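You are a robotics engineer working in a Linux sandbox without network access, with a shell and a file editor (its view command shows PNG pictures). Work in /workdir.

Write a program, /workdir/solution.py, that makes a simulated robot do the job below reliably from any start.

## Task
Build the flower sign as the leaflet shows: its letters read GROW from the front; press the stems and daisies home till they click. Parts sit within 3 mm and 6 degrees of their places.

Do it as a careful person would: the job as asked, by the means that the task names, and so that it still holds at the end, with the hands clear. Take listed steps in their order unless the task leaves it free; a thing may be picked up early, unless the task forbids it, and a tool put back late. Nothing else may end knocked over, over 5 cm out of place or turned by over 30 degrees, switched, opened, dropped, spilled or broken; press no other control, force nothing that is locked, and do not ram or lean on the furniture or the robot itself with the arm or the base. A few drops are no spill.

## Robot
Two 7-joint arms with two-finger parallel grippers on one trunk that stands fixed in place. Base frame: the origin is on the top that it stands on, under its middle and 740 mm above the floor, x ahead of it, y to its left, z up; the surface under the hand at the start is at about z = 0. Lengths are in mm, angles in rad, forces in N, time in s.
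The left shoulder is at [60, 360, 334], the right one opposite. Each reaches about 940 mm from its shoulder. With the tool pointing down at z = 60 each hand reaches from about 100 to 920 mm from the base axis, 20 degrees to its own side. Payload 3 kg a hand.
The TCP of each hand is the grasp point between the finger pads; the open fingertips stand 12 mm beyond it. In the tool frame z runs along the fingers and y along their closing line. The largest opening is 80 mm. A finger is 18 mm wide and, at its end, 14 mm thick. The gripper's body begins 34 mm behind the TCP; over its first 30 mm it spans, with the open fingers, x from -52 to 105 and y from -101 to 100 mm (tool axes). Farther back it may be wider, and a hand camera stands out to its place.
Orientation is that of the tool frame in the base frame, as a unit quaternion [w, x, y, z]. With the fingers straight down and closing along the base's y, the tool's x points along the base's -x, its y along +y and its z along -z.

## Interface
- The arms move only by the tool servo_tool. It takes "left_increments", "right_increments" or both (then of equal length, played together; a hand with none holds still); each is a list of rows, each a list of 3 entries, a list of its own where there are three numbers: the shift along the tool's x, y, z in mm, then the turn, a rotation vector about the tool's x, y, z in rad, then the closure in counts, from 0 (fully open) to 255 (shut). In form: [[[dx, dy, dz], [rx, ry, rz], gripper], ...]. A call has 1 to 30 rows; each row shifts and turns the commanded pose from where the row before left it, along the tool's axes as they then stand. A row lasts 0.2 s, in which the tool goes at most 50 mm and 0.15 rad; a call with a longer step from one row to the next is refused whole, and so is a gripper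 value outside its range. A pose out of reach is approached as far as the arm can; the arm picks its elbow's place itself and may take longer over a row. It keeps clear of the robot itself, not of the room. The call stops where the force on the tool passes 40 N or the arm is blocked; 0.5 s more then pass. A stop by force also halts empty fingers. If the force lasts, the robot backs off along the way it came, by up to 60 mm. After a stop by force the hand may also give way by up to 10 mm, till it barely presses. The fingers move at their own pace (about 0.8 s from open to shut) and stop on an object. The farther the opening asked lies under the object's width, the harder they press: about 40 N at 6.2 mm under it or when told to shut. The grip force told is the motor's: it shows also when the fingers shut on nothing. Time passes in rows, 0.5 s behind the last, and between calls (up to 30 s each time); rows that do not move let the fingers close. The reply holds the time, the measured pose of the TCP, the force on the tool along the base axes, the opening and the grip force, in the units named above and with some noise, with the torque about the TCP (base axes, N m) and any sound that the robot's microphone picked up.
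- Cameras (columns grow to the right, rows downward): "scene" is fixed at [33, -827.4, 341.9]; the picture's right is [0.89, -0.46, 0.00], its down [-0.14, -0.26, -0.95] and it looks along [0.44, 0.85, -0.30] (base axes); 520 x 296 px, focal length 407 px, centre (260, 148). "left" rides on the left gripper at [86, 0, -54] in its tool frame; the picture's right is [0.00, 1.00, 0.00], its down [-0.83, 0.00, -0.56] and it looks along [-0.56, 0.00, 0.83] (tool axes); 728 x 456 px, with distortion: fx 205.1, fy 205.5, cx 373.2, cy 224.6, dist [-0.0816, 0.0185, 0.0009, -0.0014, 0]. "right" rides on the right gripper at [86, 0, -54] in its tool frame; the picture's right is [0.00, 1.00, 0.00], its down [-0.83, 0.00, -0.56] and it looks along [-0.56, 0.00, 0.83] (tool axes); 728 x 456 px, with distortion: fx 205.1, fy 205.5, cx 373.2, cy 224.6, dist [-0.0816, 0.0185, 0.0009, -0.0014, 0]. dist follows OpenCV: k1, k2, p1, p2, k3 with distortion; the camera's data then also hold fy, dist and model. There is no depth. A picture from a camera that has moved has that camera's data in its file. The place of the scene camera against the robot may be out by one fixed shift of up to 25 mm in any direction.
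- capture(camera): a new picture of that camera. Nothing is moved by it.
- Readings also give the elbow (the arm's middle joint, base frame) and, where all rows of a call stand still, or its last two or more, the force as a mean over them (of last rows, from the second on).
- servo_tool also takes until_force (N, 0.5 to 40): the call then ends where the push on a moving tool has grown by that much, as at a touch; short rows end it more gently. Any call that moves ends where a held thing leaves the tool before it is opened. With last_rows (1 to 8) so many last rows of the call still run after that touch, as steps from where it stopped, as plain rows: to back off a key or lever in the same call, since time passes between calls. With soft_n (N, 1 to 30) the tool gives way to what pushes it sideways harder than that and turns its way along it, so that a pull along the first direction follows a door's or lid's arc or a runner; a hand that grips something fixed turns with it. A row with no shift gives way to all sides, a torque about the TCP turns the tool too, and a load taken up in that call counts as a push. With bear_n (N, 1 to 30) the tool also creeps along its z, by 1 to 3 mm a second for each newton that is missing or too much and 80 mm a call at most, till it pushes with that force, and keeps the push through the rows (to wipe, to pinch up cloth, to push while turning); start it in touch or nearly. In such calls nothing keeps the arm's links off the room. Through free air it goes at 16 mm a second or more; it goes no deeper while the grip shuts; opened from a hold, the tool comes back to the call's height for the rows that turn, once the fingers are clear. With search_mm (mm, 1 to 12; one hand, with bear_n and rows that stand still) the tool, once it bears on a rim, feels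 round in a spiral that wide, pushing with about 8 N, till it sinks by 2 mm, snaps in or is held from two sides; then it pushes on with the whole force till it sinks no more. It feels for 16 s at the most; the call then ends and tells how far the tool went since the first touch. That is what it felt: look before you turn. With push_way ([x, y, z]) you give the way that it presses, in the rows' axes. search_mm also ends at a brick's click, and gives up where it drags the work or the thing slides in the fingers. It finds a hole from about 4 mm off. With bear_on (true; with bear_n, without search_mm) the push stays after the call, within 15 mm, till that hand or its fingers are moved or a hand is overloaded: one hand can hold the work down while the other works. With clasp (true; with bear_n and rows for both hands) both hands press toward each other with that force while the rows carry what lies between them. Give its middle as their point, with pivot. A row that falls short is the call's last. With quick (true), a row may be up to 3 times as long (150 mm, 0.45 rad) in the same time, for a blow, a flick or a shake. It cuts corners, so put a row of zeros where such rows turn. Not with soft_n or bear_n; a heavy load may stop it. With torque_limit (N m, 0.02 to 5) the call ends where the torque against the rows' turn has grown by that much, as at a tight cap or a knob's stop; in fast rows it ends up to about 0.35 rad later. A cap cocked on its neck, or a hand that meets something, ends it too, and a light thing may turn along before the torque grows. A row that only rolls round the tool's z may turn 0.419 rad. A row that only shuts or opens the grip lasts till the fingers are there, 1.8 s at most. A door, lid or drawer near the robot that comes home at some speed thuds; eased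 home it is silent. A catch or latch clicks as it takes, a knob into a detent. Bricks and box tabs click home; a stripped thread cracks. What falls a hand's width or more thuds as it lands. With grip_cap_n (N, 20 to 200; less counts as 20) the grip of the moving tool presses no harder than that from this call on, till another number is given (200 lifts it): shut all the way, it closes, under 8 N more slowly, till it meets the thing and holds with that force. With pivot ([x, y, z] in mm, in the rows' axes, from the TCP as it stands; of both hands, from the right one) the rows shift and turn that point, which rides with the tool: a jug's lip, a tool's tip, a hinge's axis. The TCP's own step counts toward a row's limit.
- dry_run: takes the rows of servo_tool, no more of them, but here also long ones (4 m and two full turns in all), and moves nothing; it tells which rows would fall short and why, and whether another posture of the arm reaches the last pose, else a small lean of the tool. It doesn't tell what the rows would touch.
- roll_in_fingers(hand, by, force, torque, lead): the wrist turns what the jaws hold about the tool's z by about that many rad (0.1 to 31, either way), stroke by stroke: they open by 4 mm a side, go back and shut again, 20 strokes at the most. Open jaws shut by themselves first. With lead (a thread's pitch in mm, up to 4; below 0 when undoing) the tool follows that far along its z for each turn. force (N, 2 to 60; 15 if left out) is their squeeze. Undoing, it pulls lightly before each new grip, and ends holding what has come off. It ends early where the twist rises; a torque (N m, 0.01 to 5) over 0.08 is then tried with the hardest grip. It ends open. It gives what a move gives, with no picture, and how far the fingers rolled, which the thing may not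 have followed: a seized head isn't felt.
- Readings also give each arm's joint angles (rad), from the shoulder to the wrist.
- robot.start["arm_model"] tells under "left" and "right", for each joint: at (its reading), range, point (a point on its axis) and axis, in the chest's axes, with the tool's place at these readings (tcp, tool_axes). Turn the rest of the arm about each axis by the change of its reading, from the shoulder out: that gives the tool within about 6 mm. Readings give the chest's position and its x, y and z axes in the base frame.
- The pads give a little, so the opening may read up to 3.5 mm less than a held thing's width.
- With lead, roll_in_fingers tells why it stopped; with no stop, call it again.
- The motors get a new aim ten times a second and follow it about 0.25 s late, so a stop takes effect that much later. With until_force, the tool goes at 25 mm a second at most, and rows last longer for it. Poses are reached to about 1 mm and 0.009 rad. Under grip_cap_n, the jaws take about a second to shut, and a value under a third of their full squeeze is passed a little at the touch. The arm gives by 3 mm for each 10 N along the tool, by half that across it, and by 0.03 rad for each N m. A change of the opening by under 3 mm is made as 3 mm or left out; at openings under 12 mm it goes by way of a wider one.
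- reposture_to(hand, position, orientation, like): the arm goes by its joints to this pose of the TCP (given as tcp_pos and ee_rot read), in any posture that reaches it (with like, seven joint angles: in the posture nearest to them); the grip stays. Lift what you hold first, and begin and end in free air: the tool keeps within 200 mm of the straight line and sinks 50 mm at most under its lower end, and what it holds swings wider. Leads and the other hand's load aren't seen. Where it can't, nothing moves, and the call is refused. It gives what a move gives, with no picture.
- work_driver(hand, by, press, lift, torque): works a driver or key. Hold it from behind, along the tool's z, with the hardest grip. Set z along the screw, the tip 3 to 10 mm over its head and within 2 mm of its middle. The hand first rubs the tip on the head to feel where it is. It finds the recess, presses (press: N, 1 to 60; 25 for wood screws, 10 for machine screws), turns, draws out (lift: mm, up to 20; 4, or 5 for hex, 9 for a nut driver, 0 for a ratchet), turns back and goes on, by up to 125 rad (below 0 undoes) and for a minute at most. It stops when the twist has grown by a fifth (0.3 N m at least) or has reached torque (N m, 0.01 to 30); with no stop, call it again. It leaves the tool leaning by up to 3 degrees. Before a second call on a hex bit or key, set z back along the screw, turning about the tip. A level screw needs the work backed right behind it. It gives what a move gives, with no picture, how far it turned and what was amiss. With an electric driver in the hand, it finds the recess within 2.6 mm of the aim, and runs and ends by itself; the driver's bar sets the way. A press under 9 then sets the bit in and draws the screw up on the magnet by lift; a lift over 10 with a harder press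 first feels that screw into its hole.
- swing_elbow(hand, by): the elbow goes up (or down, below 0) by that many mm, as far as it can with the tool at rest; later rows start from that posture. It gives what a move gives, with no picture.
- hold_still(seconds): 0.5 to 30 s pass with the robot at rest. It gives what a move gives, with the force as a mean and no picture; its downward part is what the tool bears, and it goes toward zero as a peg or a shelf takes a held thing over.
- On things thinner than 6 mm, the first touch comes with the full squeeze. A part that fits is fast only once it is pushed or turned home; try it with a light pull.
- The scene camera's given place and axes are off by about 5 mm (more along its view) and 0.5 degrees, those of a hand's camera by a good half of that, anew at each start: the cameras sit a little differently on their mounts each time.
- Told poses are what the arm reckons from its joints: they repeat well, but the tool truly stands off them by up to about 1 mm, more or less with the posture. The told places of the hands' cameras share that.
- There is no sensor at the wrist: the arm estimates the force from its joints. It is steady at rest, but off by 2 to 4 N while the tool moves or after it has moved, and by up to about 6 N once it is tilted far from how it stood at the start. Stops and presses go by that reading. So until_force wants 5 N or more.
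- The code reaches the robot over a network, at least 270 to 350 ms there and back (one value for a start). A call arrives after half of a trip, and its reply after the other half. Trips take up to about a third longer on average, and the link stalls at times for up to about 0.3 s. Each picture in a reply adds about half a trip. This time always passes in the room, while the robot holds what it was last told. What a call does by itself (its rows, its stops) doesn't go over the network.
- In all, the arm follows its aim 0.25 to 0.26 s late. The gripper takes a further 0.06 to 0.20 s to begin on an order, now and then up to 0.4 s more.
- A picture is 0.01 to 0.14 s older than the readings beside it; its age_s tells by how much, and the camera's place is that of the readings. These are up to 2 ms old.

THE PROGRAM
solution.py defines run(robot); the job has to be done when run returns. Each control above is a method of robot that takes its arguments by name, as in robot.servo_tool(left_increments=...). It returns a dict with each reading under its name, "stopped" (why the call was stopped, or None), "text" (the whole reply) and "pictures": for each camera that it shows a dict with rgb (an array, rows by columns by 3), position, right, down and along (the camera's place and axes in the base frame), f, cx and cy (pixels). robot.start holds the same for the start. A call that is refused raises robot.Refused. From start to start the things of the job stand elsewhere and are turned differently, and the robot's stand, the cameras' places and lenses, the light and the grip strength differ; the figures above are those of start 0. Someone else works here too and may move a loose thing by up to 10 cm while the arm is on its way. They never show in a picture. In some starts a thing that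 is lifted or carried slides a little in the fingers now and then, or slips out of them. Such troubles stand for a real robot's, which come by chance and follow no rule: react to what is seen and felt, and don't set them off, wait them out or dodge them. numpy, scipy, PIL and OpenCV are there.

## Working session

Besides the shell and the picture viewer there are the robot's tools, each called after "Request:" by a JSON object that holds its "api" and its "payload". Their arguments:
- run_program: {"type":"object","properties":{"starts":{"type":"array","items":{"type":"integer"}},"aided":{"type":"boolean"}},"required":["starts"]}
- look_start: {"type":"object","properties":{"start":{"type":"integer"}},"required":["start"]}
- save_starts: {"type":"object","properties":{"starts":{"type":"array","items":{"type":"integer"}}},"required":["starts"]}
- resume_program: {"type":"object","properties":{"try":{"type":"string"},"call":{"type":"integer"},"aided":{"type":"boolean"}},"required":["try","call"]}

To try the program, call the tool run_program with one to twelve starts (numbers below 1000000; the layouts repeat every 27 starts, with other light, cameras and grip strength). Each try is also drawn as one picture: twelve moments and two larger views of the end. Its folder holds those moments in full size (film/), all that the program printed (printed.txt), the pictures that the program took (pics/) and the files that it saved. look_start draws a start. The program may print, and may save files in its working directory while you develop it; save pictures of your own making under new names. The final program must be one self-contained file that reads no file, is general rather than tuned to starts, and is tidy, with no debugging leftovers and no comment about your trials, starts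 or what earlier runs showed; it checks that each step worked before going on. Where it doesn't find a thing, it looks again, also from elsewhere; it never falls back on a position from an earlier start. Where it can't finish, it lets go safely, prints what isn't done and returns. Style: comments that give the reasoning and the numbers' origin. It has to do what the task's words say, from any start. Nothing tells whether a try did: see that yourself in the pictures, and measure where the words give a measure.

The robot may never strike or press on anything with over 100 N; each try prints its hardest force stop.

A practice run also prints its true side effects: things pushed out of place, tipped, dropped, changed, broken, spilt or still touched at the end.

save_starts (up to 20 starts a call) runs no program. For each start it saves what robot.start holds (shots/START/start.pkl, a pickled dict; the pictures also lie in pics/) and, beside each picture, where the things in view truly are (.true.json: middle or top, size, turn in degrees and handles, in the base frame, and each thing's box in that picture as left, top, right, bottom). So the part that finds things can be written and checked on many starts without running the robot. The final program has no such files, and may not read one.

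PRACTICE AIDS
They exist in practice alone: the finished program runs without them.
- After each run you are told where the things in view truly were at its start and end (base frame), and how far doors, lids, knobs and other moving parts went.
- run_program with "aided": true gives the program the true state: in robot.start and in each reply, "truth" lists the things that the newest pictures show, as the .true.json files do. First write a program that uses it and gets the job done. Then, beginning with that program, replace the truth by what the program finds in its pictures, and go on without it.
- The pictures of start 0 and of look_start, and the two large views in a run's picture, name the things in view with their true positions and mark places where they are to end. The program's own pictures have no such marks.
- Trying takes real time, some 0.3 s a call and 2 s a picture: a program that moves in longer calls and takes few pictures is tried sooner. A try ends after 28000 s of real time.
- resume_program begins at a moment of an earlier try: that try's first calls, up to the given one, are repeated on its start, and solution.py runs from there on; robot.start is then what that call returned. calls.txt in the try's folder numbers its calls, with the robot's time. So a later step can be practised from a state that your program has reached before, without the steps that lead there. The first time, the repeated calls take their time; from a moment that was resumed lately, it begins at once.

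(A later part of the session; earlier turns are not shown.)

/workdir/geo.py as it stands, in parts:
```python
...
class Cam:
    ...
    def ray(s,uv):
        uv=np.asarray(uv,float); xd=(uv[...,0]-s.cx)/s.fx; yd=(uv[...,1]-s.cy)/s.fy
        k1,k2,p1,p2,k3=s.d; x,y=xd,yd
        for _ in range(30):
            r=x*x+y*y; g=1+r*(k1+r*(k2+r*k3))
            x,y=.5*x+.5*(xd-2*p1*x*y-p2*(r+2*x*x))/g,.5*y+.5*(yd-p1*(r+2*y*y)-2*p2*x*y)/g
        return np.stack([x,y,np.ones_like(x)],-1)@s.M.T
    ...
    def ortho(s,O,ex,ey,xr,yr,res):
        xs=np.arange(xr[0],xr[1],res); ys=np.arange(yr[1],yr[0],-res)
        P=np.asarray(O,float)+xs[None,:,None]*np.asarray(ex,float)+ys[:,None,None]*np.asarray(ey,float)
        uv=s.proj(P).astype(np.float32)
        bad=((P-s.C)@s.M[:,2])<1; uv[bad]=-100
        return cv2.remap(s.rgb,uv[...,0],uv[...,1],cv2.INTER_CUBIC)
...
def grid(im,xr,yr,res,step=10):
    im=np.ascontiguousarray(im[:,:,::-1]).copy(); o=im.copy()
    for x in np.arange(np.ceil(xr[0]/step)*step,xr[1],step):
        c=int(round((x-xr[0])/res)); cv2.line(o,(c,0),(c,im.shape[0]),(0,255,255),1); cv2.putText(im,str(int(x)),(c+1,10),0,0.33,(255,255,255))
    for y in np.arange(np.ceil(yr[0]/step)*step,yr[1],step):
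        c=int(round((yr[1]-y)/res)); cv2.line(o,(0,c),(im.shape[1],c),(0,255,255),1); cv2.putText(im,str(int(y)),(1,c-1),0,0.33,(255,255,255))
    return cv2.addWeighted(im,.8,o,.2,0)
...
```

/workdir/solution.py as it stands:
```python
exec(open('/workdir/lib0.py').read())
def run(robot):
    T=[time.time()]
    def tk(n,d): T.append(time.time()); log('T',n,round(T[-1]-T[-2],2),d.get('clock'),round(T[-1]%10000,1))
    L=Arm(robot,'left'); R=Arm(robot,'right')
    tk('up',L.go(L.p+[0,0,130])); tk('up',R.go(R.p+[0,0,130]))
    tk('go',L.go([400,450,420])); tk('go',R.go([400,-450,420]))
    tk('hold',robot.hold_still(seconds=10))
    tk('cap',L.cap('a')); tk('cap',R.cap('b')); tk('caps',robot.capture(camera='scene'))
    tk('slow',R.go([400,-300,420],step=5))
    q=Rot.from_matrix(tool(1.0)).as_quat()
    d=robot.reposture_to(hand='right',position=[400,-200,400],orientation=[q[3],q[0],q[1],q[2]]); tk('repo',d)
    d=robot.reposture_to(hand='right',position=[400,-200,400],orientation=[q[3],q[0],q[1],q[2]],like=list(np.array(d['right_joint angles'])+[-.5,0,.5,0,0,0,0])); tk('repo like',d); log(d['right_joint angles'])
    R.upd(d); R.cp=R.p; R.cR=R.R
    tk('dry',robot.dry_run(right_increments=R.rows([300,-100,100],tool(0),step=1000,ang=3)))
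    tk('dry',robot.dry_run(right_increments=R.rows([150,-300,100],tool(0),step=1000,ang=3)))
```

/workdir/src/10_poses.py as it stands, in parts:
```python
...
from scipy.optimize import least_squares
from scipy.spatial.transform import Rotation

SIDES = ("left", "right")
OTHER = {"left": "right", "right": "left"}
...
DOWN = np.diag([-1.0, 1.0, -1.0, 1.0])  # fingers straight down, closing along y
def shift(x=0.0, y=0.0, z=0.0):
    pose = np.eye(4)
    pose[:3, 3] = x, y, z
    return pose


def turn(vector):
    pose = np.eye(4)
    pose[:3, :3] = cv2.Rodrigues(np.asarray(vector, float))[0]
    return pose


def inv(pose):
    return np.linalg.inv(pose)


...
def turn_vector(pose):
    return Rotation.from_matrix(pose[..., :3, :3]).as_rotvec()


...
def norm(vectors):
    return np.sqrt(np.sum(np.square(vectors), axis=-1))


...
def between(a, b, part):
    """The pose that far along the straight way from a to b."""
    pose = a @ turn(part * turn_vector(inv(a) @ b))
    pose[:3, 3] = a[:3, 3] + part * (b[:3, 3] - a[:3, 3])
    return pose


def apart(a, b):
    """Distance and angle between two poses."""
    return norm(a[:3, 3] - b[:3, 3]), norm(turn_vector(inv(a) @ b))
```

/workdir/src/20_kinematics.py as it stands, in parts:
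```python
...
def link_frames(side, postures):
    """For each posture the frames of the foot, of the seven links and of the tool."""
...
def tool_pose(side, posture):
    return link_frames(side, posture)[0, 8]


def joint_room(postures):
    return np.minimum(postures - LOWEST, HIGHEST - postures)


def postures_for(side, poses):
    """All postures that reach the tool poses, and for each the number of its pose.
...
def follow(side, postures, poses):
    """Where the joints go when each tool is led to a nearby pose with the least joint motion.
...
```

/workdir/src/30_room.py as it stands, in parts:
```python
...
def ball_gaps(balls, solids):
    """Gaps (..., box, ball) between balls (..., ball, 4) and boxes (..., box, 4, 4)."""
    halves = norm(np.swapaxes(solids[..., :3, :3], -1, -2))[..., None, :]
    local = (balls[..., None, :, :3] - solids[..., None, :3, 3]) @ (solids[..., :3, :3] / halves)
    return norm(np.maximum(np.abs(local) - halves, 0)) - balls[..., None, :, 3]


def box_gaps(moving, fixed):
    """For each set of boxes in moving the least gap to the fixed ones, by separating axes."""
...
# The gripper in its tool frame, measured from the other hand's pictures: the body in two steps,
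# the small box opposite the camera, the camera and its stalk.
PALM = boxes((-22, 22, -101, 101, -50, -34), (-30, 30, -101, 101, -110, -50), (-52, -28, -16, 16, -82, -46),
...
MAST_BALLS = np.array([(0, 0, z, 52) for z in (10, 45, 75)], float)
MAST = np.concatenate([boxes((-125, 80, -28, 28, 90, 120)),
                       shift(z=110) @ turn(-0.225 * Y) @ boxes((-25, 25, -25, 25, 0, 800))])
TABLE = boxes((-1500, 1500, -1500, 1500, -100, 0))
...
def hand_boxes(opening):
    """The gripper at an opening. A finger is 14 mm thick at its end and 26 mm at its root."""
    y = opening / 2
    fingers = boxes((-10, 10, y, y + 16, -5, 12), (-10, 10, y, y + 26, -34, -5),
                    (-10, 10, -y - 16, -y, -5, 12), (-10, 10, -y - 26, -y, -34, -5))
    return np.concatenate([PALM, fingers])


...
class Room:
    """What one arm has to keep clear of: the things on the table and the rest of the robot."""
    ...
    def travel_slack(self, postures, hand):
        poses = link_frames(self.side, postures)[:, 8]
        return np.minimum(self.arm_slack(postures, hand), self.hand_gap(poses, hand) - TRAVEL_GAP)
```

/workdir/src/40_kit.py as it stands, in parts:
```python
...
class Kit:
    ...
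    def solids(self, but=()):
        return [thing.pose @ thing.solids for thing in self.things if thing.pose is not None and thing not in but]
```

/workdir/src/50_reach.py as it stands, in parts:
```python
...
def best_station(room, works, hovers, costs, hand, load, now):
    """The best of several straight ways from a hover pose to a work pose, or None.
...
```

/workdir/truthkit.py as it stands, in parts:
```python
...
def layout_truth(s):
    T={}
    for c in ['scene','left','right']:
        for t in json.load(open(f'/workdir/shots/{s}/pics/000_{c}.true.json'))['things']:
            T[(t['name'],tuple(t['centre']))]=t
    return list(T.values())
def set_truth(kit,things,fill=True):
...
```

View /workdir/v/a.png

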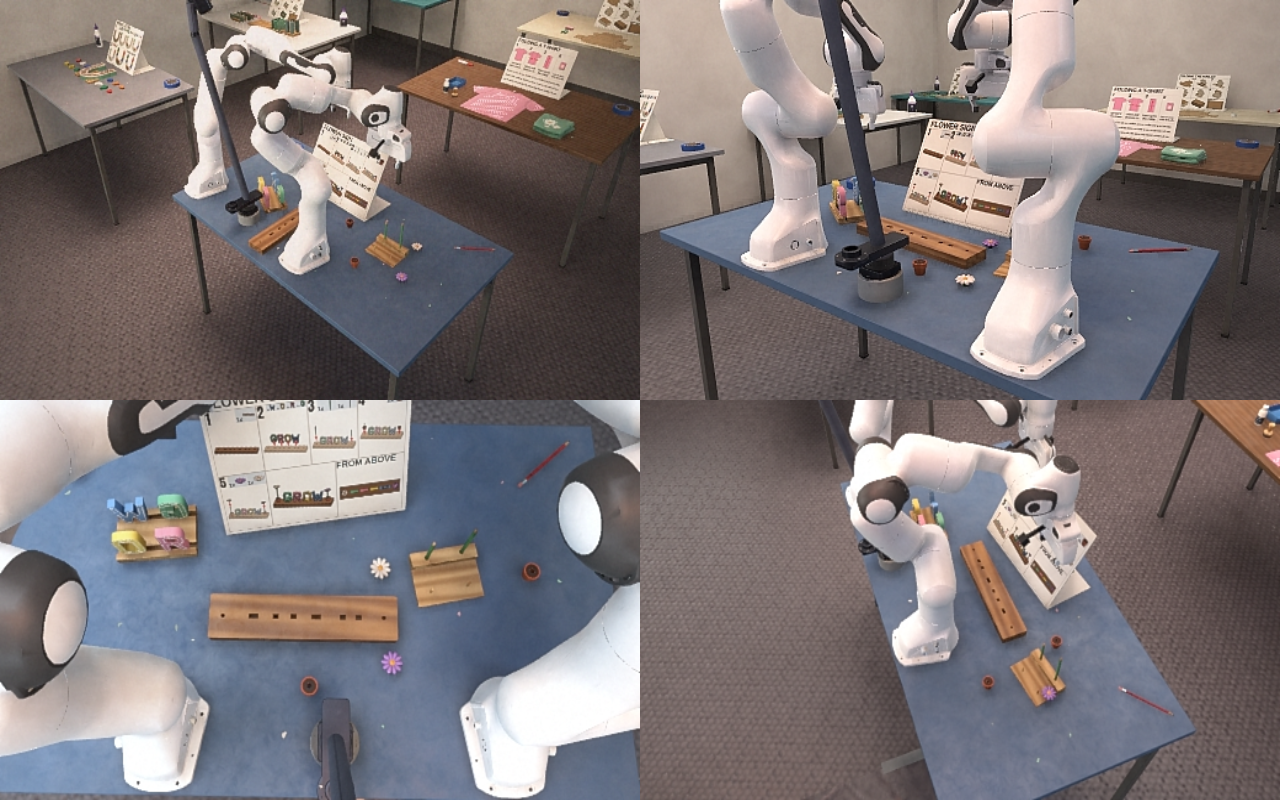

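```bash
cd /workdir/src && sed -i 's/^from scipy.spatial.transform import Rotation/from scipy.sparse.csgraph import dijkstra\nfrom scipy.spatial.transform import Rotation/' 10_poses.py && cat >> 50_reach.py <<'EOF'
SWEEP = np.array([750, 750, 550, 550, 280, 330, 130.0])  # about how many mm the hand goes for a radian of each joint


def joint_line(a, b):
    return np.linspace(a, b, int(norm((b - a) * SWEEP) / 16) + 2)


def joint_way(room, start, goal, hand):
    """Postures, joined by straight lines in the joints, that lead clear of everything; or None.

    The shortest way through a cloud of postures is checked leg by leg, and blocked legs are
    struck out until a way is left. Ends that are a little tight themselves are put up with.
    """
    ends = np.array([start, goal])
    floor = min(0.0, room.travel_slack(ends, hand).min() - 1)
    tools = link_frames(room.side, ends)[:, 8]
    nodes = np.concatenate([ends] + [follow(room.side, ends, shift(z=up) @ tools)[0] for up in (70, 160)])
    random, checked = np.random.default_rng(0), {}
    for spread in (0.0, 0.35, 0.6, 1.0):
        if spread:
            cloud = start + random.random((80, 1)) * (goal - start) + spread * random.normal(size=(80, 7))
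            nodes = np.concatenate([nodes, np.clip(cloud, LOWEST + 0.1, HIGHEST - 0.1)])
        usable = (room.travel_slack(nodes, hand) > floor) & (joint_room(nodes).min(axis=1) > 0)
        usable[:2] = True
        lengths = (norm((nodes[:, None] - nodes) * SWEEP) + 150) * np.outer(usable, usable)  # 0: no leg
        for _ in range(60):
            for leg, clear in checked.items():
                lengths[leg] *= clear
            came_from = dijkstra(lengths, indices=1, return_predecessors=True)[1]
            if came_from[0] < 0:
                break
            way = [0]
            while way[-1] != 1:
                way.append(came_from[way[-1]])
            for i, j in zip(way, way[1:]):
                if (i, j) not in checked:
                    line = joint_line(nodes[i], nodes[j])
                    checked[i, j] = checked[j, i] = all(
                        room.travel_slack(points, hand).min() > floor for points in (line[::5], line))
                if not checked[i, j]:
                    break
            else:
                return nodes[way]
    return None


def short_legs(side, a, b):
    """Splits a leg till the tool stays well within what reposture_to allows (200 mm aside, 50 down)."""
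    track = link_frames(side, np.linspace(a, b, 15))[:, 8][:, :3, 3]
    aside = norm(track - np.linspace(track[0], track[-1], 15)).max()
    if aside < 150 and track[:, 2].min() > min(track[0, 2], track[-1, 2]) - 35:
        return [b]
    return short_legs(side, a, (a + b) / 2) + short_legs(side, (a + b) / 2, b)


EOF
cat > 60_arm.py <<'EOF'
# --------------------------------------------------------------------------------------------
# One arm: its readings and its moves.
# --------------------------------------------------------------------------------------------

class Arm:
    def __init__(self, robot, side):
        self.robot, self.side = robot, side
        self.closure = 0
        self.part = None  # what the fingers hold
        self.hold = None  # its pose in the tool frame
        self.read(robot.start)

    def read(self, reply):
        w, x, y, z = reply[self.side + "_ee_rot"]
        self.pose = shift(*reply[self.side + "_tcp_pos"]) @ turn(Rotation.from_quat([x, y, z, w]).as_rotvec())
        self.posture = np.array(reply[self.side + "_joint angles"], float)
        self.opening = reply[self.side + "_grip_width"]
        self.force = np.array(reply[self.side + "_contact_force"], float)
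        return reply

    def boxes(self):
        load = [] if self.part is None else [self.hold @ self.part.solids]
        return np.concatenate([hand_boxes(self.opening)] + load)

    def rows(self, poses, step=40.0):
        """Rows for straight moves through the poses, from where the tool is measured to be."""
        rows, here = [], self.pose
        for pose in poses:
            distance, angle = apart(here, pose)
            count = int(max(distance / step, angle / 0.12)) + 1
            for part in 1 / np.arange(count, 0, -1):
                there = between(here, pose, part)
                change = inv(here) @ there
                rows.append([change[:3, 3].tolist(), turn_vector(change).tolist(), self.closure])
                here = there
        return rows

    def still(self, count):
        return [[[0.0] * 3, [0.0] * 3, self.closure]] * count

    def play(self, rows, **options):
        for first in range(0, len(rows), 30):
            reply = self.read(self.robot.servo_tool(**{self.side + "_increments": rows[first:first + 30]}, **options))
            if reply["stopped"]:
                break
        return reply

    def move(self, *poses, step=40.0, **options):
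        return self.play(self.rows(poses, step), **options)

    def can_move(self, *poses):
        rows = self.rows(poses, 15.0)
        reply = self.robot.dry_run(**{self.side + "_increments": rows if len(rows) <= 30 else self.rows(poses)})
        return not any("fall short" in key for key in reply)

    def grip(self, opening):
        self.closure = int(round(255 * (1 - opening / 80)))
        return self.play(self.still(1))

    def reposture(self, posture):
        pose = tool_pose(self.side, posture)
        x, y, z, w = Rotation.from_matrix(pose[:3, :3]).as_quat()
        return self.read(self.robot.reposture_to(hand=self.side, position=pose[:3, 3].tolist(),
                                                 orientation=[w, x, y, z], like=posture.tolist()))


EOF
cd /workdir; cat > devlog.py <<'EOF'
# ---- development hooks ----
import pickle, time, json, os, traceback
np.set_printoptions(precision=2,suppress=True,linewidth=220)
_LOG=open('log.txt','w')
def log(*a): print(*a,file=_LOG,flush=True)
class Spy:
    def __init__(s,r): s._r=r; s.start=r.start; s.Refused=r.Refused; s.n=0; s.clock=0; s.truth=r.start.get('truth'); s.npic=0; s.t0=time.time()
    def __getattr__(s,name):
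        f=getattr(s._r,name)
        def g(**kw):
            s.n+=1
            short={k:(len(v) if 'increments' in k else v) for k,v in kw.items() if k not in('position','orientation','like')}
            try: d=f(**kw)
            except s.Refused as e:
                log('  #%d'%s.n,name,short,'REFUSED',str(e)[:300]); raise
            s.clock=d.get('clock',s.clock)
            if 'truth' in d: s.truth=d['truth']
            side=kw.get('hand') or ('left' if 'left_increments' in kw else 'right')
            if name=='capture':
                p=d['pictures'][kw['camera']]; pickle.dump((kw['camera'],p,d.get('truth')),open('pic%03d.pkl'%s.npic,'wb')); log('  #%d'%s.n,'pic%03d'%s.npic,kw['camera']); s.npic+=1; return d
            extra={k:(v[:150] if isinstance(v,str) else v) for k,v in d.items() if not k.startswith(('left_','right_','chest','text','truth','pictures','clock','head','stopped in','stops so')) and v is not None}
            if name=='dry_run': log('  #%d'%s.n,'dry',side[0],extra or 'ok'); return d
            q=np.array(d[side+'_joint angles'])
            log('  #%d %.1f'%(s.n,s.clock),name[:5],short,np.array(d[side+'_tcp_pos']),'F',np.array(d[side+'_contact_force']),'w',d[side+'_grip_width'],d[side+'_grasp_force'],'q',q,('dq %.2f'%np.abs(q-kw['like']).max() if 'like' in kw else ''),extra or '')
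            return d
        return g
EOF
cat > build.sh <<'EOF'
#!/bin/bash
# usage: build.sh [tail files]
cd /workdir; cat src/[0-9]*.py "$@" > solution.py; python3 -m py_compile solution.py && wc -l solution.py
EOF
chmod +x build.sh; cat > e1.py <<'EOF'
exec(open('/workdir/truthkit.py').read())
def candle(q1): return np.array([q1,-0.25,0,0.7,0,1.6,0])
def run(robot):
    robot=Spy(robot); kit=Kit(); set_truth(kit,layout_truth(START))
    arms={s:Arm(robot,s) for s in SIDES}
    def room(a,but=()): o=arms[OTHER[a.side]]; return Room(a.side,kit.solids(but),o.posture,o.boxes())
    def travel(a,q):
        t=time.time(); way=joint_way(room(a),a.posture,q,a.boxes()); log('way',None if way is None else len(way),'%.2f'%(time.time()-t))
        for u,v in zip(way,way[1:]):
            for w in short_legs(a.side,u,v): a.reposture(w)
    def goto(a,pose):
        st=best_station(room(a),pose[None],pose[None],np.zeros(1),a.boxes(),np.zeros((0,4,4)),a.posture)
        if st is None: log('no station',pose[:3,3]); return False
        travel(a,st.posture); return True
    L,R=arms['left'],arms['right']
    travel(L,candle(0))
    for x,y,z,yaw,lean in ((190,0,200,0,15),(130,-110,200,-0.9,15),(20,-150,190,-1.57,15),(130,0,330,0,-25),(150,120,200,1,15)):
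        if goto(R,shift(x,y,z)@turn(yaw*Z)@turn(np.radians(lean)*Y)@DOWN): robot.capture(camera='right')
    # posture drift under the servo
    for p in ((330,-100,250),):
        Q,n=postures_for('right',[shift(*p)@DOWN]); k=(room(R).travel_slack(Q,R.boxes())>5)&(joint_room(Q).min(1)>0.2); Q=Q[k]; log(len(Q))
        for q in Q[::max(1,len(Q)//5)]:
            log('--- posture',q); travel(R,q)
            T=shift(z=-50)@R.pose; log('predict',follow('right',[R.posture],T[None])[0]); R.can_move(T); R.move(T); R.move(shift(z=50)@R.pose); R.play(R.still(10))
    travel(R,candle(0))
    # G slot near the left foot
    part=kit.letters[0]
    for g in (part.grasps[3],part.grasps[4],part.grasps[2],part.grasps[10]):
        w=shift(z=20)@kit.plinth.pose@part.seat@g.pose
        st=best_station(room(L),w[None],(shift(z=50)@w)[None],np.zeros(1),L.boxes(),np.zeros((0,4,4)),L.posture)
        log('--- station',st and (st.cost,st.posture))
        if st:
            travel(L,st.posture); log('predict',follow('left',[L.posture],w[None])[0]); L.can_move(w,st.hover); L.move(w); log('err',apart(L.pose,w)); L.move(st.hover);  log('err',apart(L.pose,st.hover))
    log('real',time.time()-robot.t0)
START=0
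EOF
./build.sh devlog.py e1.py
```

```text
619 solution.py
```

Request:
{"api": "run_program", "payload": {"starts": [0], "aided": true}}

```text
start 0: the program ran to its end; ended at 105 s after 60 calls; force stops 0; side effects: none; picture: runs/013_start0/film.png
truly, at the start (base frame, mm): sign plinth middle [200.0, 52.0, 14.0], turned -94.0 degrees; gee letter middle [383.0, 225.0, 53.0], turned 92.0 degrees; ar letter middle [313.0, 224.0, 53.0], turned -88.0 degrees; oh letter middle [310.0, 319.0, 53.0], turned -88.0 degrees; double-u letter middle [380.0, 318.0, 53.0], turned -88.0 degrees; little pot middle [517.0, -256.0, 14.0], turned 56.0 degrees; little pot middle [390.0, -140.0, 14.0], turned -157.0 degrees; long stem middle [360.0, -305.0, 75.0], turned -90.0 degrees; daisy head middle [317.0, -392.0, 9.0], turned 162.0 degrees; short stem middle [360.0, -225.0, 57.0], turned -90.0 degrees; daisy head middle [237.0, -282.0, 9.0], turned -95.0 degrees; leaflet middle [557.0, 9.0, 133.0], turned -91.0 degrees; flower holder middle [320.0, -265.0, 14.0], turned -90.0 degrees; letter holder middle [347.0, 273.0, 11.0], turned -88.0 degrees; pencil middle [600.0, -500.0, 4.0], turned -50.0 degrees
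truly, at the end (base frame, mm): sign plinth middle [200.0, 52.0, 14.0], turned -94.0 degrees; gee letter middle [383.0, 225.0, 53.0], turned 92.0 degrees; ar letter middle [313.0, 224.0, 53.0], turned -88.0 degrees; oh letter middle [310.0, 319.0, 53.0], turned -88.0 degrees; double-u letter middle [380.0, 318.0, 53.0], turned -88.0 degrees; little pot middle [517.0, -256.0, 14.0], turned 56.0 degrees; little pot middle [390.0, -140.0, 14.0], turned -157.0 degrees; long stem middle [360.0, -305.0, 75.0], turned -90.0 degrees; daisy head middle [317.0, -392.0, 9.0], turned 162.0 degrees; short stem middle [360.0, -225.0, 57.0], turned -90.0 degrees; daisy head middle [237.0, -282.0, 9.0], turned -95.0 degrees; letter holder middle [347.0, 273.0, 11.0], turned -88.0 degrees; leaflet middle [557.0, 9.0, 133.0], turned -91.0 degrees
```

```bash
cd /workdir/runs/013_start0; cut -c1-230 log.txt | sed 's/F \[[^]]*\] w [0-9. ]*//'; python3 - <<'EOF'
import pickle,cv2,numpy as np,glob
ims=[pickle.load(open(f,'rb'))[1]['rgb'][::-1,::-1,::-1] for f in sorted(glob.glob('pic0*.pkl'))]
while len(ims)%2: ims.append(0*ims[0])
cv2.imwrite('/workdir/v/a.png',np.vstack([np.hstack(ims[i:i+2]) for i in range(0,len(ims),2)]))
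EOF
```

```text
way 2 0.02
  #1 2.1 repos {'hand': 'left'} [671.  254.2 692.2] q [ 0.12  0.01  0.05  1.31 -0.02  1.28  0.19] dq 0.01 
  #2 4.1 repos {'hand': 'left'} [ 378.6  359.7 1025.2] q [ 0.06 -0.25 -0.02  0.69 -0.04  1.6   0.01] dq 0.06 
way 2 0.01
  #3 6.6 repos {'hand': 'right'} [190.2  -0.1 199.5] q [ 0.08 -0.43  1.09  2.64  0.75  1.    0.59] dq 0.03 
  #4 pic000 right
no station [ 130. -110.  200.]
way 3 0.08
  #5 11.1 repos {'hand': 'right'} [106.  -63.5 167.8] q [ 1.81 -0.28 -0.02  2.93  2.07 -0.19  1.03] dq 0.03 
  #6 12.9 repos {'hand': 'right'} [  19.9 -149.9  190.1] q [ 2.24 -0.47 -0.17  2.94  2.67 -0.48  0.9 ] dq 0.05 
  #7 pic001 right
way 3 0.06
  #8 16.3 repos {'hand': 'right'} [245.7  -7.6 305.7] q [ 1.39 -0.65 -0.21  2.93  1.25  0.13  0.89] dq 0.02 
  #9 19.4 repos {'hand': 'right'} [129.8   0.3 330.5] q [ 1.15 -0.62  0.39  2.67 -0.25  1.02  1.6 ] dq 0.04 
  #10 pic002 right
way 3 0.02
  #11 22.6 repos {'hand': 'right'} [150.4 120.  270.1] q [1.18 0.03 0.18 2.16 0.09 1.2  0.31] dq 0.01 
  #12 23.9 repos {'hand': 'right'} [149.7 119.9 200. ] q [1.17 0.14 0.19 2.23 0.08 1.03 0.31] dq 0.02 
  #13 pic003 right
27
--- posture [-1.84  0.48  2.59  2.72 -0.32  0.86  1.01]
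way 2 0.05
  #14 27.8 repos {'hand': 'right'} [228.6   9.5 157.5] q [-0.32  0.28  1.37  2.47 -0.09  0.94  0.64] dq 0.03 
  #15 31.1 repos {'hand': 'right'} [ 330.  -100.4  250.8] q [-1.77  0.5   2.51  2.71 -0.38  0.88  1.05] dq 0.08 
predict [[-1.74  0.37  2.45  2.77 -0.37  0.71  1.03]]
  #16 dry r {'every row is in reach': ''}
  #17 32.7 servo {'right_increments': 2} [330.  -99.7 199.9] q [-1.67  0.39  2.38  2.76 -0.41  0.71  1.06]  {"right joints allow a turn about the tool's z of": [1.222, -5.236]}
  #18 33.9 servo {'right_increments': 2} [ 329.6 -100.3  250.1] q [-1.69  0.53  2.44  2.71 -0.43  0.9   1.09]  {"right joints allow a turn about the tool's z of": [1.047, -5.236]}
  #19 36.7 servo {'right_increments': 10} [ 329.7 -100.4  249.9] q [-1.69  0.53  2.44  2.71 -0.43  0.9   1.09]  {"right joints allow a turn about the tool's z of": [1.047, -5.236]}
--- posture [-1.22  0.93  2.01  2.66 -0.9   1.19  1.45]
way 2 0.01
  #20 38.6 repos {'hand': 'right'} [ 329.9 -100.5  249.8] q [-1.23  0.92  2.02  2.66 -0.89  1.18  1.45] dq 0.01 
predict [[-1.18  0.85  1.87  2.7  -0.98  1.04  1.48]]
  #21 dry r {'every row is in reach': ''}
  #22 40.1 servo {'right_increments': 2} [ 330.6 -100.   199.5] q [-1.18  0.85  1.86  2.7  -0.98  1.04  1.48]  {"right joints allow a turn about the tool's z of": [1.222, -5.236]}
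  #23 41.3 servo {'right_increments': 2} [ 330.  -100.2  250. ] q [-1.24  0.91  2.02  2.66 -0.88  1.18  1.44]  {"right joints allow a turn about the tool's z of": [1.047, -5.236]}
  #24 44.1 servo {'right_increments': 10} [ 330.  -100.   249.9] q [-1.23  0.91  2.02  2.66 -0.88  1.18  1.44]  {"right joints allow a turn about the tool's z of": [1.047, -5.236]}
--- posture [-0.23 -0.73  1.    2.68  0.71  1.04  0.22]
way 2 0.02
  #25 46.6 repos {'hand': 'right'} [ 252.5 -160.   124.9] q [-0.73  0.06  1.51  2.67 -0.05  1.1   0.81] dq 0.03 
  #26 48.8 repos {'hand': 'right'} [329.9 -99.6 249.9] q [-0.2  -0.7   0.98  2.69  0.69  1.01  0.24] dq 0.03 
predict [[-0.25 -0.58  1.11  2.73  0.73  0.84  0.24]]
  #27 dry r {'every row is in reach': ''}
  #28 50.4 servo {'right_increments': 2} [ 329.8 -100.1  200.6] q [-0.25 -0.58  1.1   2.73  0.71  0.83  0.25]  {"right joints allow a turn about the tool's z of": [2.094, -4.363]}
  #29 51.6 servo {'right_increments': 2} [ 329.8 -100.5  250. ] q [-0.19 -0.7   0.97  2.69  0.68  1.01  0.25]  {"right joints allow a turn about the tool's z of": [2.094, -4.363]}
  #30 54.4 servo {'right_increments': 10} [ 329.9 -100.4  249.8] q [-0.19 -0.7   0.98  2.69  0.68  1.01  0.25]  {"right joints allow a turn about the tool's z of": [2.094, -4.363]}
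--- posture [ 0.53 -0.43  0.25  2.73  0.14  0.83  0.66]
way 2 0.02
  #31 56.6 repos {'hand': 'right'} [329.7 -99.9 250. ] q [ 0.53 -0.43  0.25  2.73  0.14  0.83  0.66] dq 0.00 
predict [[ 0.52 -0.31  0.27  2.78  0.14  0.66  0.67]]
  #32 dry r {'every row is in reach': ''}
  #33 58.1 servo {'right_increments': 2} [ 329.9 -100.3  199.7] q [ 0.51 -0.3   0.27  2.78  0.13  0.67  0.67]  {"right joints allow a turn about the tool's z of": [2.094, -5.236]}
  #34 59.4 servo {'right_increments': 2} [ 329.6 -101.1  250. ] q [ 0.52 -0.43  0.26  2.73  0.14  0.84  0.66]  {"right joints allow a turn about the tool's z of": [2.094, -5.236]}
  #35 62.2 servo {'right_increments': 10} [ 329.7 -101.   249.8] q [ 0.52 -0.43  0.26  2.73  0.14  0.84  0.66]  {"right joints allow a turn about the tool's z of": [2.094, -5.236]}
--- posture [ 1.46 -0.53 -0.71  2.71 -0.44  0.9   1.1 ]
way 2 0.02
  #36 64.7 repos {'hand': 'right'} [ 330.3 -100.1  250.3] q [ 1.41 -0.51 -0.67  2.71 -0.41  0.89  1.07] dq 0.05 
predict [[ 1.45 -0.38 -0.74  2.77 -0.41  0.71  1.06]]
  #37 dry r {'every row is in reach': ''}
  #38 66.2 servo {'right_increments': 2} [330.4 -99.9 199.8] q [ 1.43 -0.38 -0.72  2.77 -0.39  0.7   1.04]  {"right joints allow a turn about the tool's z of": [1.222, -5.236]}
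  #39 67.5 servo {'right_increments': 2} [329.8 -99.7 250. ] q [ 1.41 -0.51 -0.66  2.71 -0.4   0.89  1.07]  {"right joints allow a turn about the tool's z of": [1.222, -5.236]}
  #40 70.3 servo {'right_increments': 10} [329.9 -99.6 249.7] q [ 1.41 -0.51 -0.66  2.71 -0.4   0.88  1.07]  {"right joints allow a turn about the tool's z of": [1.222, -5.236]}
--- posture [ 2.02 -1.1  -1.19  2.64 -1.02  1.34  1.54]
way 2 0.01
  #41 72.3 repos {'hand': 'right'} [329.9 -99.7 249.5] q [ 2.02 -1.12 -1.19  2.63 -1.02  1.35  1.54] dq 0.01 
predict [[ 2.05 -1.09 -1.34  2.67 -1.14  1.24  1.57]]
  #42 dry r {'every row is in reach': ''}
  #43 73.8 servo {'right_increments': 2} [330.4 -99.7 200.5] q [ 2.05 -1.09 -1.33  2.67 -1.14  1.24  1.57]  {"right joints allow a turn about the tool's z of": [1.047, -5.236]}
  #44 75.0 servo {'right_increments': 2} [ 330.1 -100.2  249.9] q [ 2.02 -1.12 -1.19  2.64 -1.02  1.34  1.54]  {"right joints allow a turn about the tool's z of": [1.222, -5.236]}
  #45 77.8 servo {'right_increments': 10} [ 330.  -100.2  249.8] q [ 2.02 -1.11 -1.19  2.63 -1.02  1.35  1.54]  {"right joints allow a turn about the tool's z of": [1.222, -5.236]}
way 2 0.03
  #46 80.6 repos {'hand': 'right'} [ 504.7 -394.8  733.9] q [ 0.94 -0.66 -0.57  1.67 -0.46  1.45  0.73] dq 0.07 
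  #47 83.2 repos {'hand': 'right'} [ 378.8 -360.  1024.7] q [ 0.02 -0.25 -0.01  0.7  -0.01  1.6   0.  ] dq 0.02 
--- station None
--- station (np.float64(0.9228257986393338), array([-1.22,  0.87,  2.06,  2.96, -0.94,  1.23,  0.08]))
way 3 0.06
  #48 85.1 repos {'hand': 'left'} [642.9 254.4 651.7] q [-0.24  0.07  0.52  1.24 -0.22  1.57  0.02] dq 0.03 
  #49 87.1 repos {'hand': 'left'} [572.8 178.6 319.7] q [-0.61  0.39  1.13  1.79 -0.41  1.53  0.02] dq 0.01 
  #50 89.9 repos {'hand': 'left'} [207.1 159.8 234.5] q [-1.25  1.05  2.26  2.89 -0.79  1.48  0.04] dq 0.02 
  #51 91.3 repos {'hand': 'left'} [207.6 159.7 163.9] q [-1.2   0.9   2.04  2.96 -0.96  1.25  0.09] dq 0.02 
predict [[-1.08  0.72  1.82  2.97 -1.09  1.04  0.14]]
  #52 dry l {'every row is in reach': ''}
  #53 93.4 servo {'left_increments': 2} [207.3 159.2 114.3] q [-1.22  0.53  2.01  2.99 -0.92  0.87  0.03]  {"left joints allow a turn about the tool's z of": [0.175, -2.269]}
err (np.float64(0.6579480404871032), np.float64(0.0027036013505264936))
  #54 94.6 servo {'left_increments': 2} [207.8 160.4 163.6] q [-1.33  0.77  2.17  2.98 -0.85  1.12  0.  ]  {"left joints allow a turn about the tool's z of": [1.396, -2.269]}
err (np.float64(0.818898426099868), np.float64(0.007969075352732958))
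--- station (np.float64(1.0316208875119783), array([ 0.24, -0.19,  0.29,  2.84, -2.46, -0.47,  1.41]))
way 3 0.05
  #55 96.4 repos {'hand': 'left'} [207.5 161.  323.3] q [-1.39  1.03  2.55  2.76 -0.54  1.61 -0.1 ] dq 0.05 
  #56 99.3 repos {'hand': 'left'} [248.3  59.8  92.8] q [-0.6   0.38  1.44  2.8  -1.46  0.53  0.63] dq 0.03 
  #57 102.0 repos {'hand': 'left'} [207.5 159.8 164.2] q [ 0.21 -0.2   0.32  2.84 -2.44 -0.47  1.41] dq 0.03 
predict [[ 0.25 -0.03  0.17  2.93 -2.11 -0.29  0.92]]
  #58 dry l {'every row is in reach': ''}
  #59 103.8 servo {'left_increments': 2} [207.8 160.  113.1] q [ 0.25 -0.03  0.17  2.92 -2.11 -0.29  0.93]  {"left joints allow a turn about the tool's z of": [4.538, -1.222]}
err (np.float64(0.9747453896878173), np.float64(0.0016954409663332783))
  #60 105.0 servo {'left_increments': 2} [207.4 159.6 164.7] q [ 0.22 -0.2   0.31  2.83 -2.45 -0.47  1.41]  {"left joints allow a turn about the tool's z of": [5.411, -0.873]}
err (np.float64(0.7256871561898235), np.float64(0.005863203537703636))
--- station None
real 87.3780403137207
```

View /workdir/v/a.png

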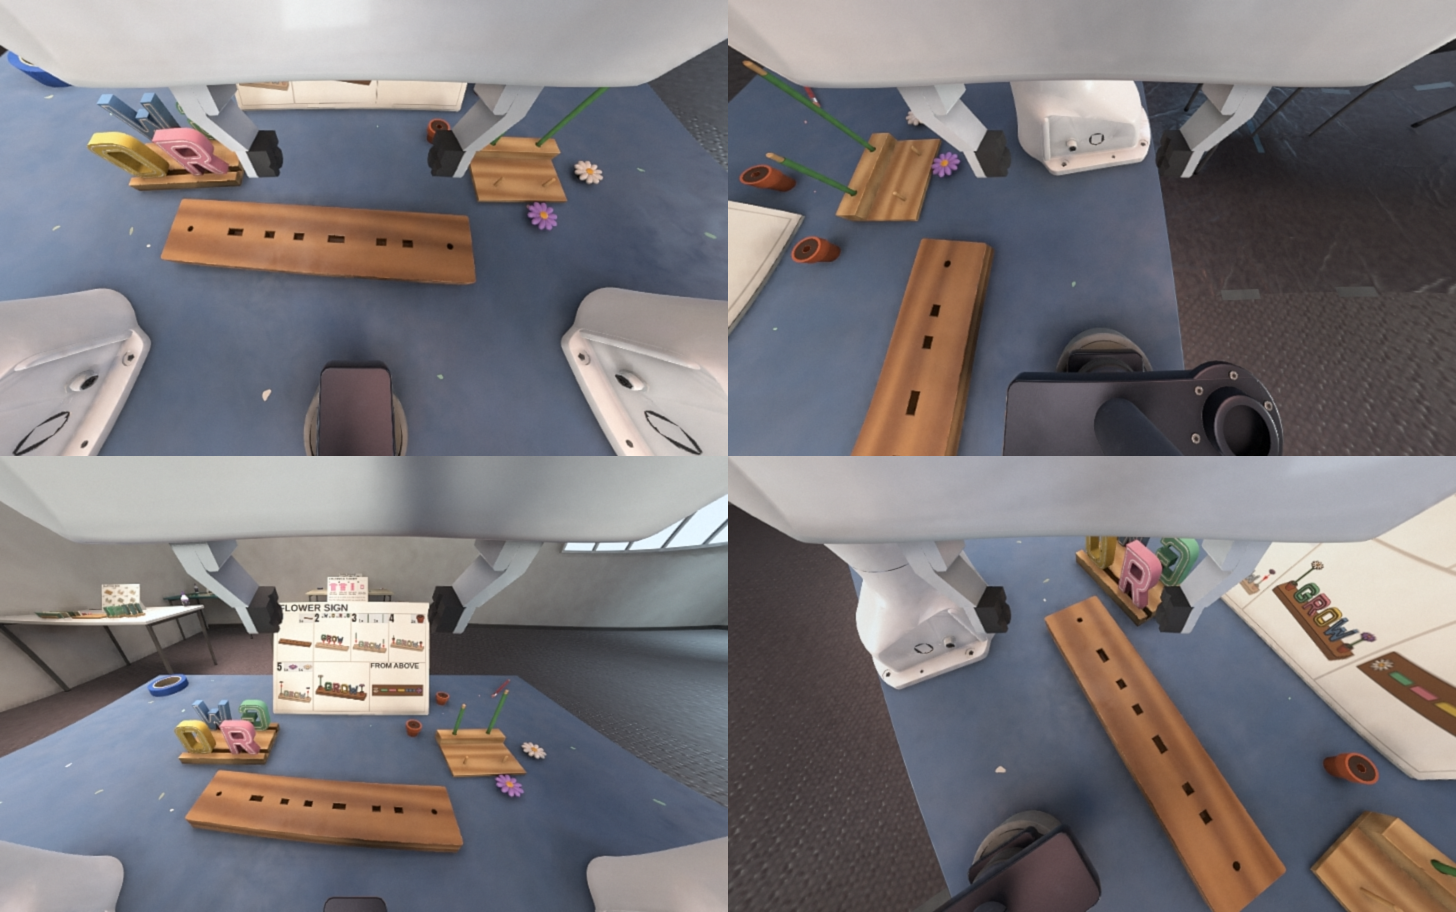

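```bash
cd /workdir; python3 - <<'EOF'
import pickle,cv2,numpy as np
from geo import *
cal=np.array([0.9,0.19,-5.42,*np.radians([-.31,-.08,.06])])
C=[Cam(pickle.load(open(f'runs/013_start0/pic00{i}.pkl','rb'))[1],cal) for i in range(4)]
# plate's front top corners in the turned pictures
def px(i,u,v): u-=728*(i%2); v-=456*(i//2); return (727-u,455-v)
def tri(obs):
    A=np.zeros((3,3));b=np.zeros(3)
    for i,u,v in obs:
        d=C[i].ray(np.array(px(i,u,v),float)); d/=np.linalg.norm(d); M=np.eye(3)-np.outer(d,d); A+=M; b+=M@C[i].C
    return np.linalg.solve(A,b)
print(tri([(0,390,369),(1,1009,382),(3,1104,885),(2,387,901)]), tri([(0,320,369),(3,1068,838),(2,324,901)]))
rows=[]
for z in (105,112,120):
    rows.append(np.hstack([grid(C[i].ortho([0,0,z],[1,0,0],[0,1,0],(-110,100),(-55,55),0.5),(-110,100),(-55,55),0.5,20) for i in (0,1,3)]))
cv2.imwrite('v/a.png',np.vstack(rows))
EOF
for s in 15 17 22; do grep -oh '"name": "daisy head"[^}]*' shots/$s/pics/*.true.json | cut -c1-150 | sort -u; done
```

```text
[ 72.84508711 -25.26381309 103.40287997] [ 72.10139468  23.63840804 114.61928997]
"name": "daisy head", "centre": [305.0, -136.0, 18.0], "size": [46.0, 46.0, 17.0], "yaw": 94.0, "tilt": 56, "foot_top_z": [-10.0, 46.0]
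"name": "daisy head", "centre": [305.0, -136.0, 18.0], "size": [46.0, 46.0, 17.0], "yaw": 94.0, "tilt": 56, "foot_top_z": [-10.0, 46.0], "box": [-19, 
"name": "daisy head", "centre": [305.0, -136.0, 18.0], "size": [46.0, 46.0, 17.0], "yaw": 94.0, "tilt": 56, "foot_top_z": [-10.0, 46.0], "box": [238, 
"name": "daisy head", "centre": [472.0, -31.0, 9.0], "size": [46.0, 46.0, 17.0], "yaw": -154.0, "tilt": 0, "foot_top_z": [0.0, 17.0]
"name": "daisy head", "centre": [472.0, -31.0, 9.0], "size": [46.0, 46.0, 17.0], "yaw": -154.0, "tilt": 0, "foot_top_z": [0.0, 17.0], "box": [134, 196
"name": "daisy head", "centre": [472.0, -31.0, 9.0], "size": [46.0, 46.0, 17.0], "yaw": -154.0, "tilt": 0, "foot_top_z": [0.0, 17.0], "box": [267, 83,
"name": "daisy head", "centre": [127.0, -180.0, 9.0], "size": [46.0, 46.0, 17.0], "yaw": 74.0, "tilt": 0, "foot_top_z": [0.0, 17.0]
"name": "daisy head", "centre": [127.0, -180.0, 9.0], "size": [46.0, 46.0, 17.0], "yaw": 74.0, "tilt": 0, "foot_top_z": [0.0, 17.0], "box": [372, 168,
"name": "daisy head", "centre": [378.0, -416.0, 19.0], "size": [46.0, 46.0, 17.0], "yaw": 15.0, "tilt": 34, "foot_top_z": [-1.0, 39.0]
"name": "daisy head", "centre": [378.0, -416.0, 19.0], "size": [46.0, 46.0, 17.0], "yaw": 15.0, "tilt": 34, "foot_top_z": [-1.0, 39.0], "box": [194, 2
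"name": "daisy head", "centre": [378.0, -416.0, 19.0], "size": [46.0, 46.0, 17.0], "yaw": 15.0, "tilt": 34, "foot_top_z": [-1.0, 39.0], "box": [289, 1
"name": "daisy head", "centre": [321.0, -679.0, 17.0], "size": [46.0, 46.0, 17.0], "yaw": 94.0, "tilt": 0, "foot_top_z": [8.0, 25.0]
"name": "daisy head", "centre": [321.0, -679.0, 17.0], "size": [46.0, 46.0, 17.0], "yaw": 94.0, "tilt": 0, "foot_top_z": [8.0, 25.0], "box": [196, 81,
"name": "daisy head", "centre": [321.0, -679.0, 17.0], "size": [46.0, 46.0, 17.0], "yaw": 94.0, "tilt": 0, "foot_top_z": [8.0, 25.0], "box": [326, 212
```

View /workdir/v/a.png

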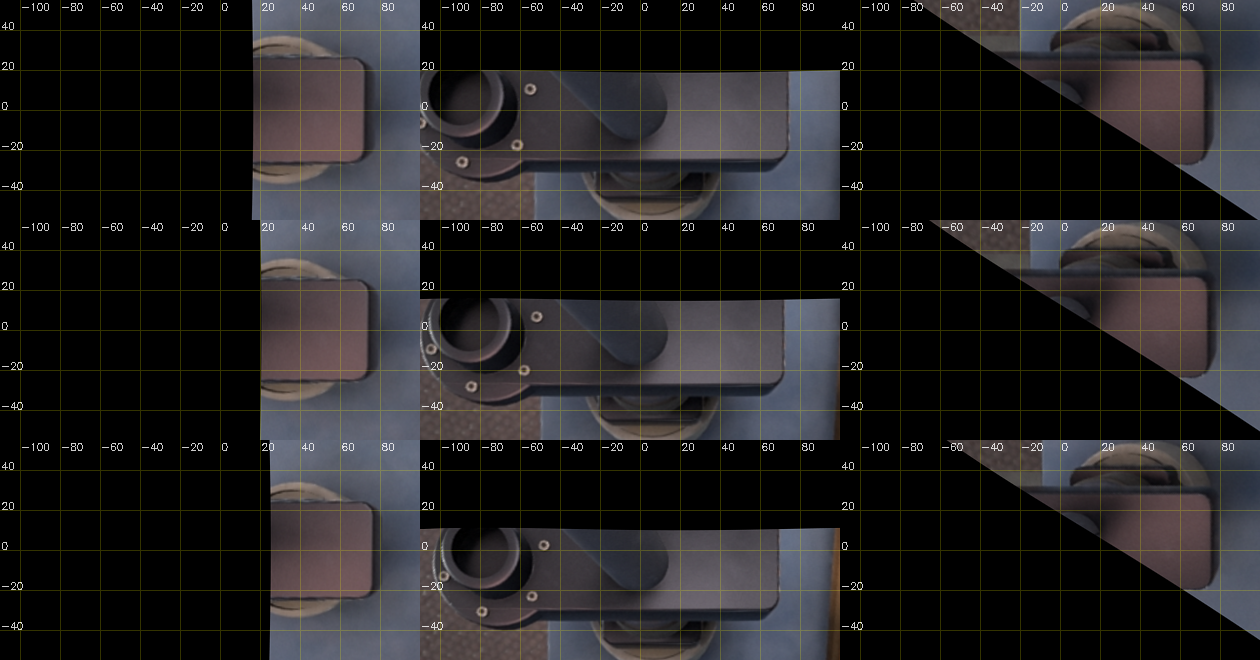

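```bash
cd /workdir; python3 - <<'EOF'
s=open('src/30_room.py').read()
s=s.replace("""MAST = np.concatenate([boxes((-125, 80, -28, 28, 90, 120)),
                       shift(z=110) @ turn(-0.225 * Y) @ boxes((-25, 25, -25, 25, 0, 800))])""","""MAST = np.concatenate([boxes((-125, 73, -26, 26, 92, 107)),
                       shift(-3, 0, 107) @ turn(-0.225 * Y) @ boxes((-16, 16, -16, 16, 0, 800))])""")
open('src/30_room.py','w').write(s)
EOF
cat > e2.py <<'EOF'
exec(open('/workdir/truthkit.py').read())
import re
def candle(q1): return np.array([q1,-0.25,0,0.7,0,1.6,0])
def run(robot):
    raw=robot; robot=Spy(robot); kit=Kit(); set_truth(kit,layout_truth(START))
    arms={s:Arm(robot,s) for s in SIDES}
    def room(a,but=()): o=arms[OTHER[a.side]]; return Room(a.side,kit.solids(but),o.posture,o.boxes())
    def travel(a,q):
        way=joint_way(room(a),a.posture,q,a.boxes())
        for u,v in zip(way,way[1:]):
            for w in short_legs(a.side,u,v): a.reposture(w)
    def goto(a,pose):
        st=best_station(room(a),pose[None],pose[None],np.zeros(1),a.boxes(),np.zeros((0,4,4)),a.posture)
        if st is None: log('no station',pose[:3,3]); return False
        travel(a,st.posture); return True
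    def probe(a,first,way,n=26,step=2.5):
        rows=a.rows([first],1000)[:4]
        poses=[shift(*(np.array(way)*step*(i+1)))@first for i in range(n)]
        r0=len(rows); ch=inv(first)@poses[0]
        rows+= [[ch[:3,3].tolist(),[0,0,0],a.closure]]*n
        d=raw.dry_run(**{a.side+'_increments':rows})
        txt=' '.join(str(v) for k,v in d.items() if 'short' in k)
        m=re.search(r'row (\d+)',txt); i=int(m.group(1))-r0-1 if m else n-1
        P=poses[max(i,0)]; rm=room(a); hb=P@a.boxes()
        log('probe',first[:3,3],way,'blocked idx',i,P[:3,3],'mastbox %.1f %.1f'%(box_gaps(hb[None],MAST[:1])[0],box_gaps(hb[None],MAST[1:])[0]),'mastballs %.1f'%ball_gaps(MAST_BALLS,hb).min(),'otherhand %.1f'%box_gaps(hb[None],rm.solids[:-2])[0],'balls %.1f'%ball_gaps(rm.balls[:-3],hb).min(),txt[:130])
    L,R=arms['left'],arms['right']
    travel(L,candle(0)); R.grip(40)
    P=lambda x,y,z,yaw,lean=0: shift(x,y,z)@turn(np.radians(yaw)*Z)@turn(np.radians(lean)*Y)@DOWN
    goto(R,P(230,0,130,180))
    for z in (15,25,60,85): probe(R,P(165 if z<70 else 120,0,z,180),(-1,0,0))
    probe(R,P(110,-90,25,180),(0,1,0))
    goto(R,P(230,0,130,90))
    for z in (25,60,85,110): probe(R,P(215 if z<70 else 170,0,z,90),(-1,0,0))
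    probe(R,P(150,0,110,90),(0,0,-1)); probe(R,P(110,-3,125,64),(0,0,-1)); probe(R,P(173,-29,125,64),(0,0,-1)); probe(R,P(120,-100,25,90),(0,1,0))
    # hand against hand
    L.grip(18); goto(L,P(400,0,400,0)@turn(np.radians(-45)*X)@turn(np.pi/2*Z)); log(L.pose)
    base=L.pose.copy()
    for name,rel in (('opposite',turn(np.pi*X)@turn(np.pi/2*Z)),('opposite same',turn(np.pi*X)),('square',turn(np.pi/2*Y)),('square2',turn(-np.pi/2*Y))):
        T=base@rel; far=T@shift(z=-110)
        if goto(R,far): probe(R,T@shift(z=-62),T[:3,2]); probe(R,base@shift(z=25)@rel@shift(z=-55),T[:3,2])
    log('real',time.time()-robot.t0)
START=0
EOF
./build.sh devlog.py e2.py
```

```text
626 solution.py
```

Request:
{"api": "run_program", "payload": {"starts": [0], "aided": true}}

```text
start 0: the program crashed; ended at 22 s after 21 calls; force stops 0; side effects: none; picture: runs/014_start0/film.png
truly, at the start (base frame, mm): sign plinth middle [200.0, 52.0, 14.0], turned -94.0 degrees; gee letter middle [383.0, 225.0, 53.0], turned 92.0 degrees; ar letter middle [313.0, 224.0, 53.0], turned -88.0 degrees; oh letter middle [310.0, 319.0, 53.0], turned -88.0 degrees; double-u letter middle [380.0, 318.0, 53.0], turned -88.0 degrees; little pot middle [517.0, -256.0, 14.0], turned 56.0 degrees; little pot middle [390.0, -140.0, 14.0], turned -157.0 degrees; long stem middle [360.0, -305.0, 75.0], turned -90.0 degrees; daisy head middle [317.0, -392.0, 9.0], turned 162.0 degrees; short stem middle [360.0, -225.0, 57.0], turned -90.0 degrees; daisy head middle [237.0, -282.0, 9.0], turned -95.0 degrees; leaflet middle [557.0, 9.0, 133.0], turned -91.0 degrees; flower holder middle [320.0, -265.0, 14.0], turned -90.0 degrees; letter holder middle [347.0, 273.0, 11.0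], turned -88.0 degrees; pencil middle [600.0, -500.0, 4.0], turned -50.0 degrees
truly, at the end (base frame, mm): sign plinth middle [200.0, 52.0, 14.0], turned -94.0 degrees; gee letter middle [383.0, 225.0, 53.0], turned 92.0 degrees; ar letter middle [313.0, 224.0, 53.0], turned -88.0 degrees; oh letter middle [310.0, 319.0, 53.0], turned -88.0 degrees; double-u letter middle [380.0, 318.0, 53.0], turned -88.0 degrees; little pot middle [517.0, -256.0, 14.0], turned 56.0 degrees; little pot middle [390.0, -140.0, 14.0], turned -157.0 degrees; long stem middle [360.0, -305.0, 75.0], turned -90.0 degrees; daisy head middle [317.0, -392.0, 9.0], turned 162.0 degrees; short stem middle [360.0, -225.0, 57.0], turned -90.0 degrees; daisy head middle [237.0, -282.0, 9.0], turned -95.0 degrees; flower holder middle [320.0, -265.0, 14.0], turned -90.0 degrees; letter holder middle [347.0, 273.0, 11.0], turned -88.0 degrees; leaflet middle [557.0, 9.0, 133.0], turned -91.0 degrees
Traceback (most recent call last):
  File "solution.py", line 624, in run
    if goto(R,far): probe(R,T@shift(z=-62),T[:3,2]); probe(R,base@shift(z=25)@rel@shift(z=-55),T[:3,2])
       ~~~~^^^^^^^
  File "solution.py", line 599, in goto
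    travel(a,st.posture); return True
    ~~~~~~^^^^^^^^^^^^^^
  File "solution.py", line 594, in travel
    for u,v in zip(way,way[1:]):
                       ~~~^^^^
TypeError: 'NoneType' object is not subscriptable
```

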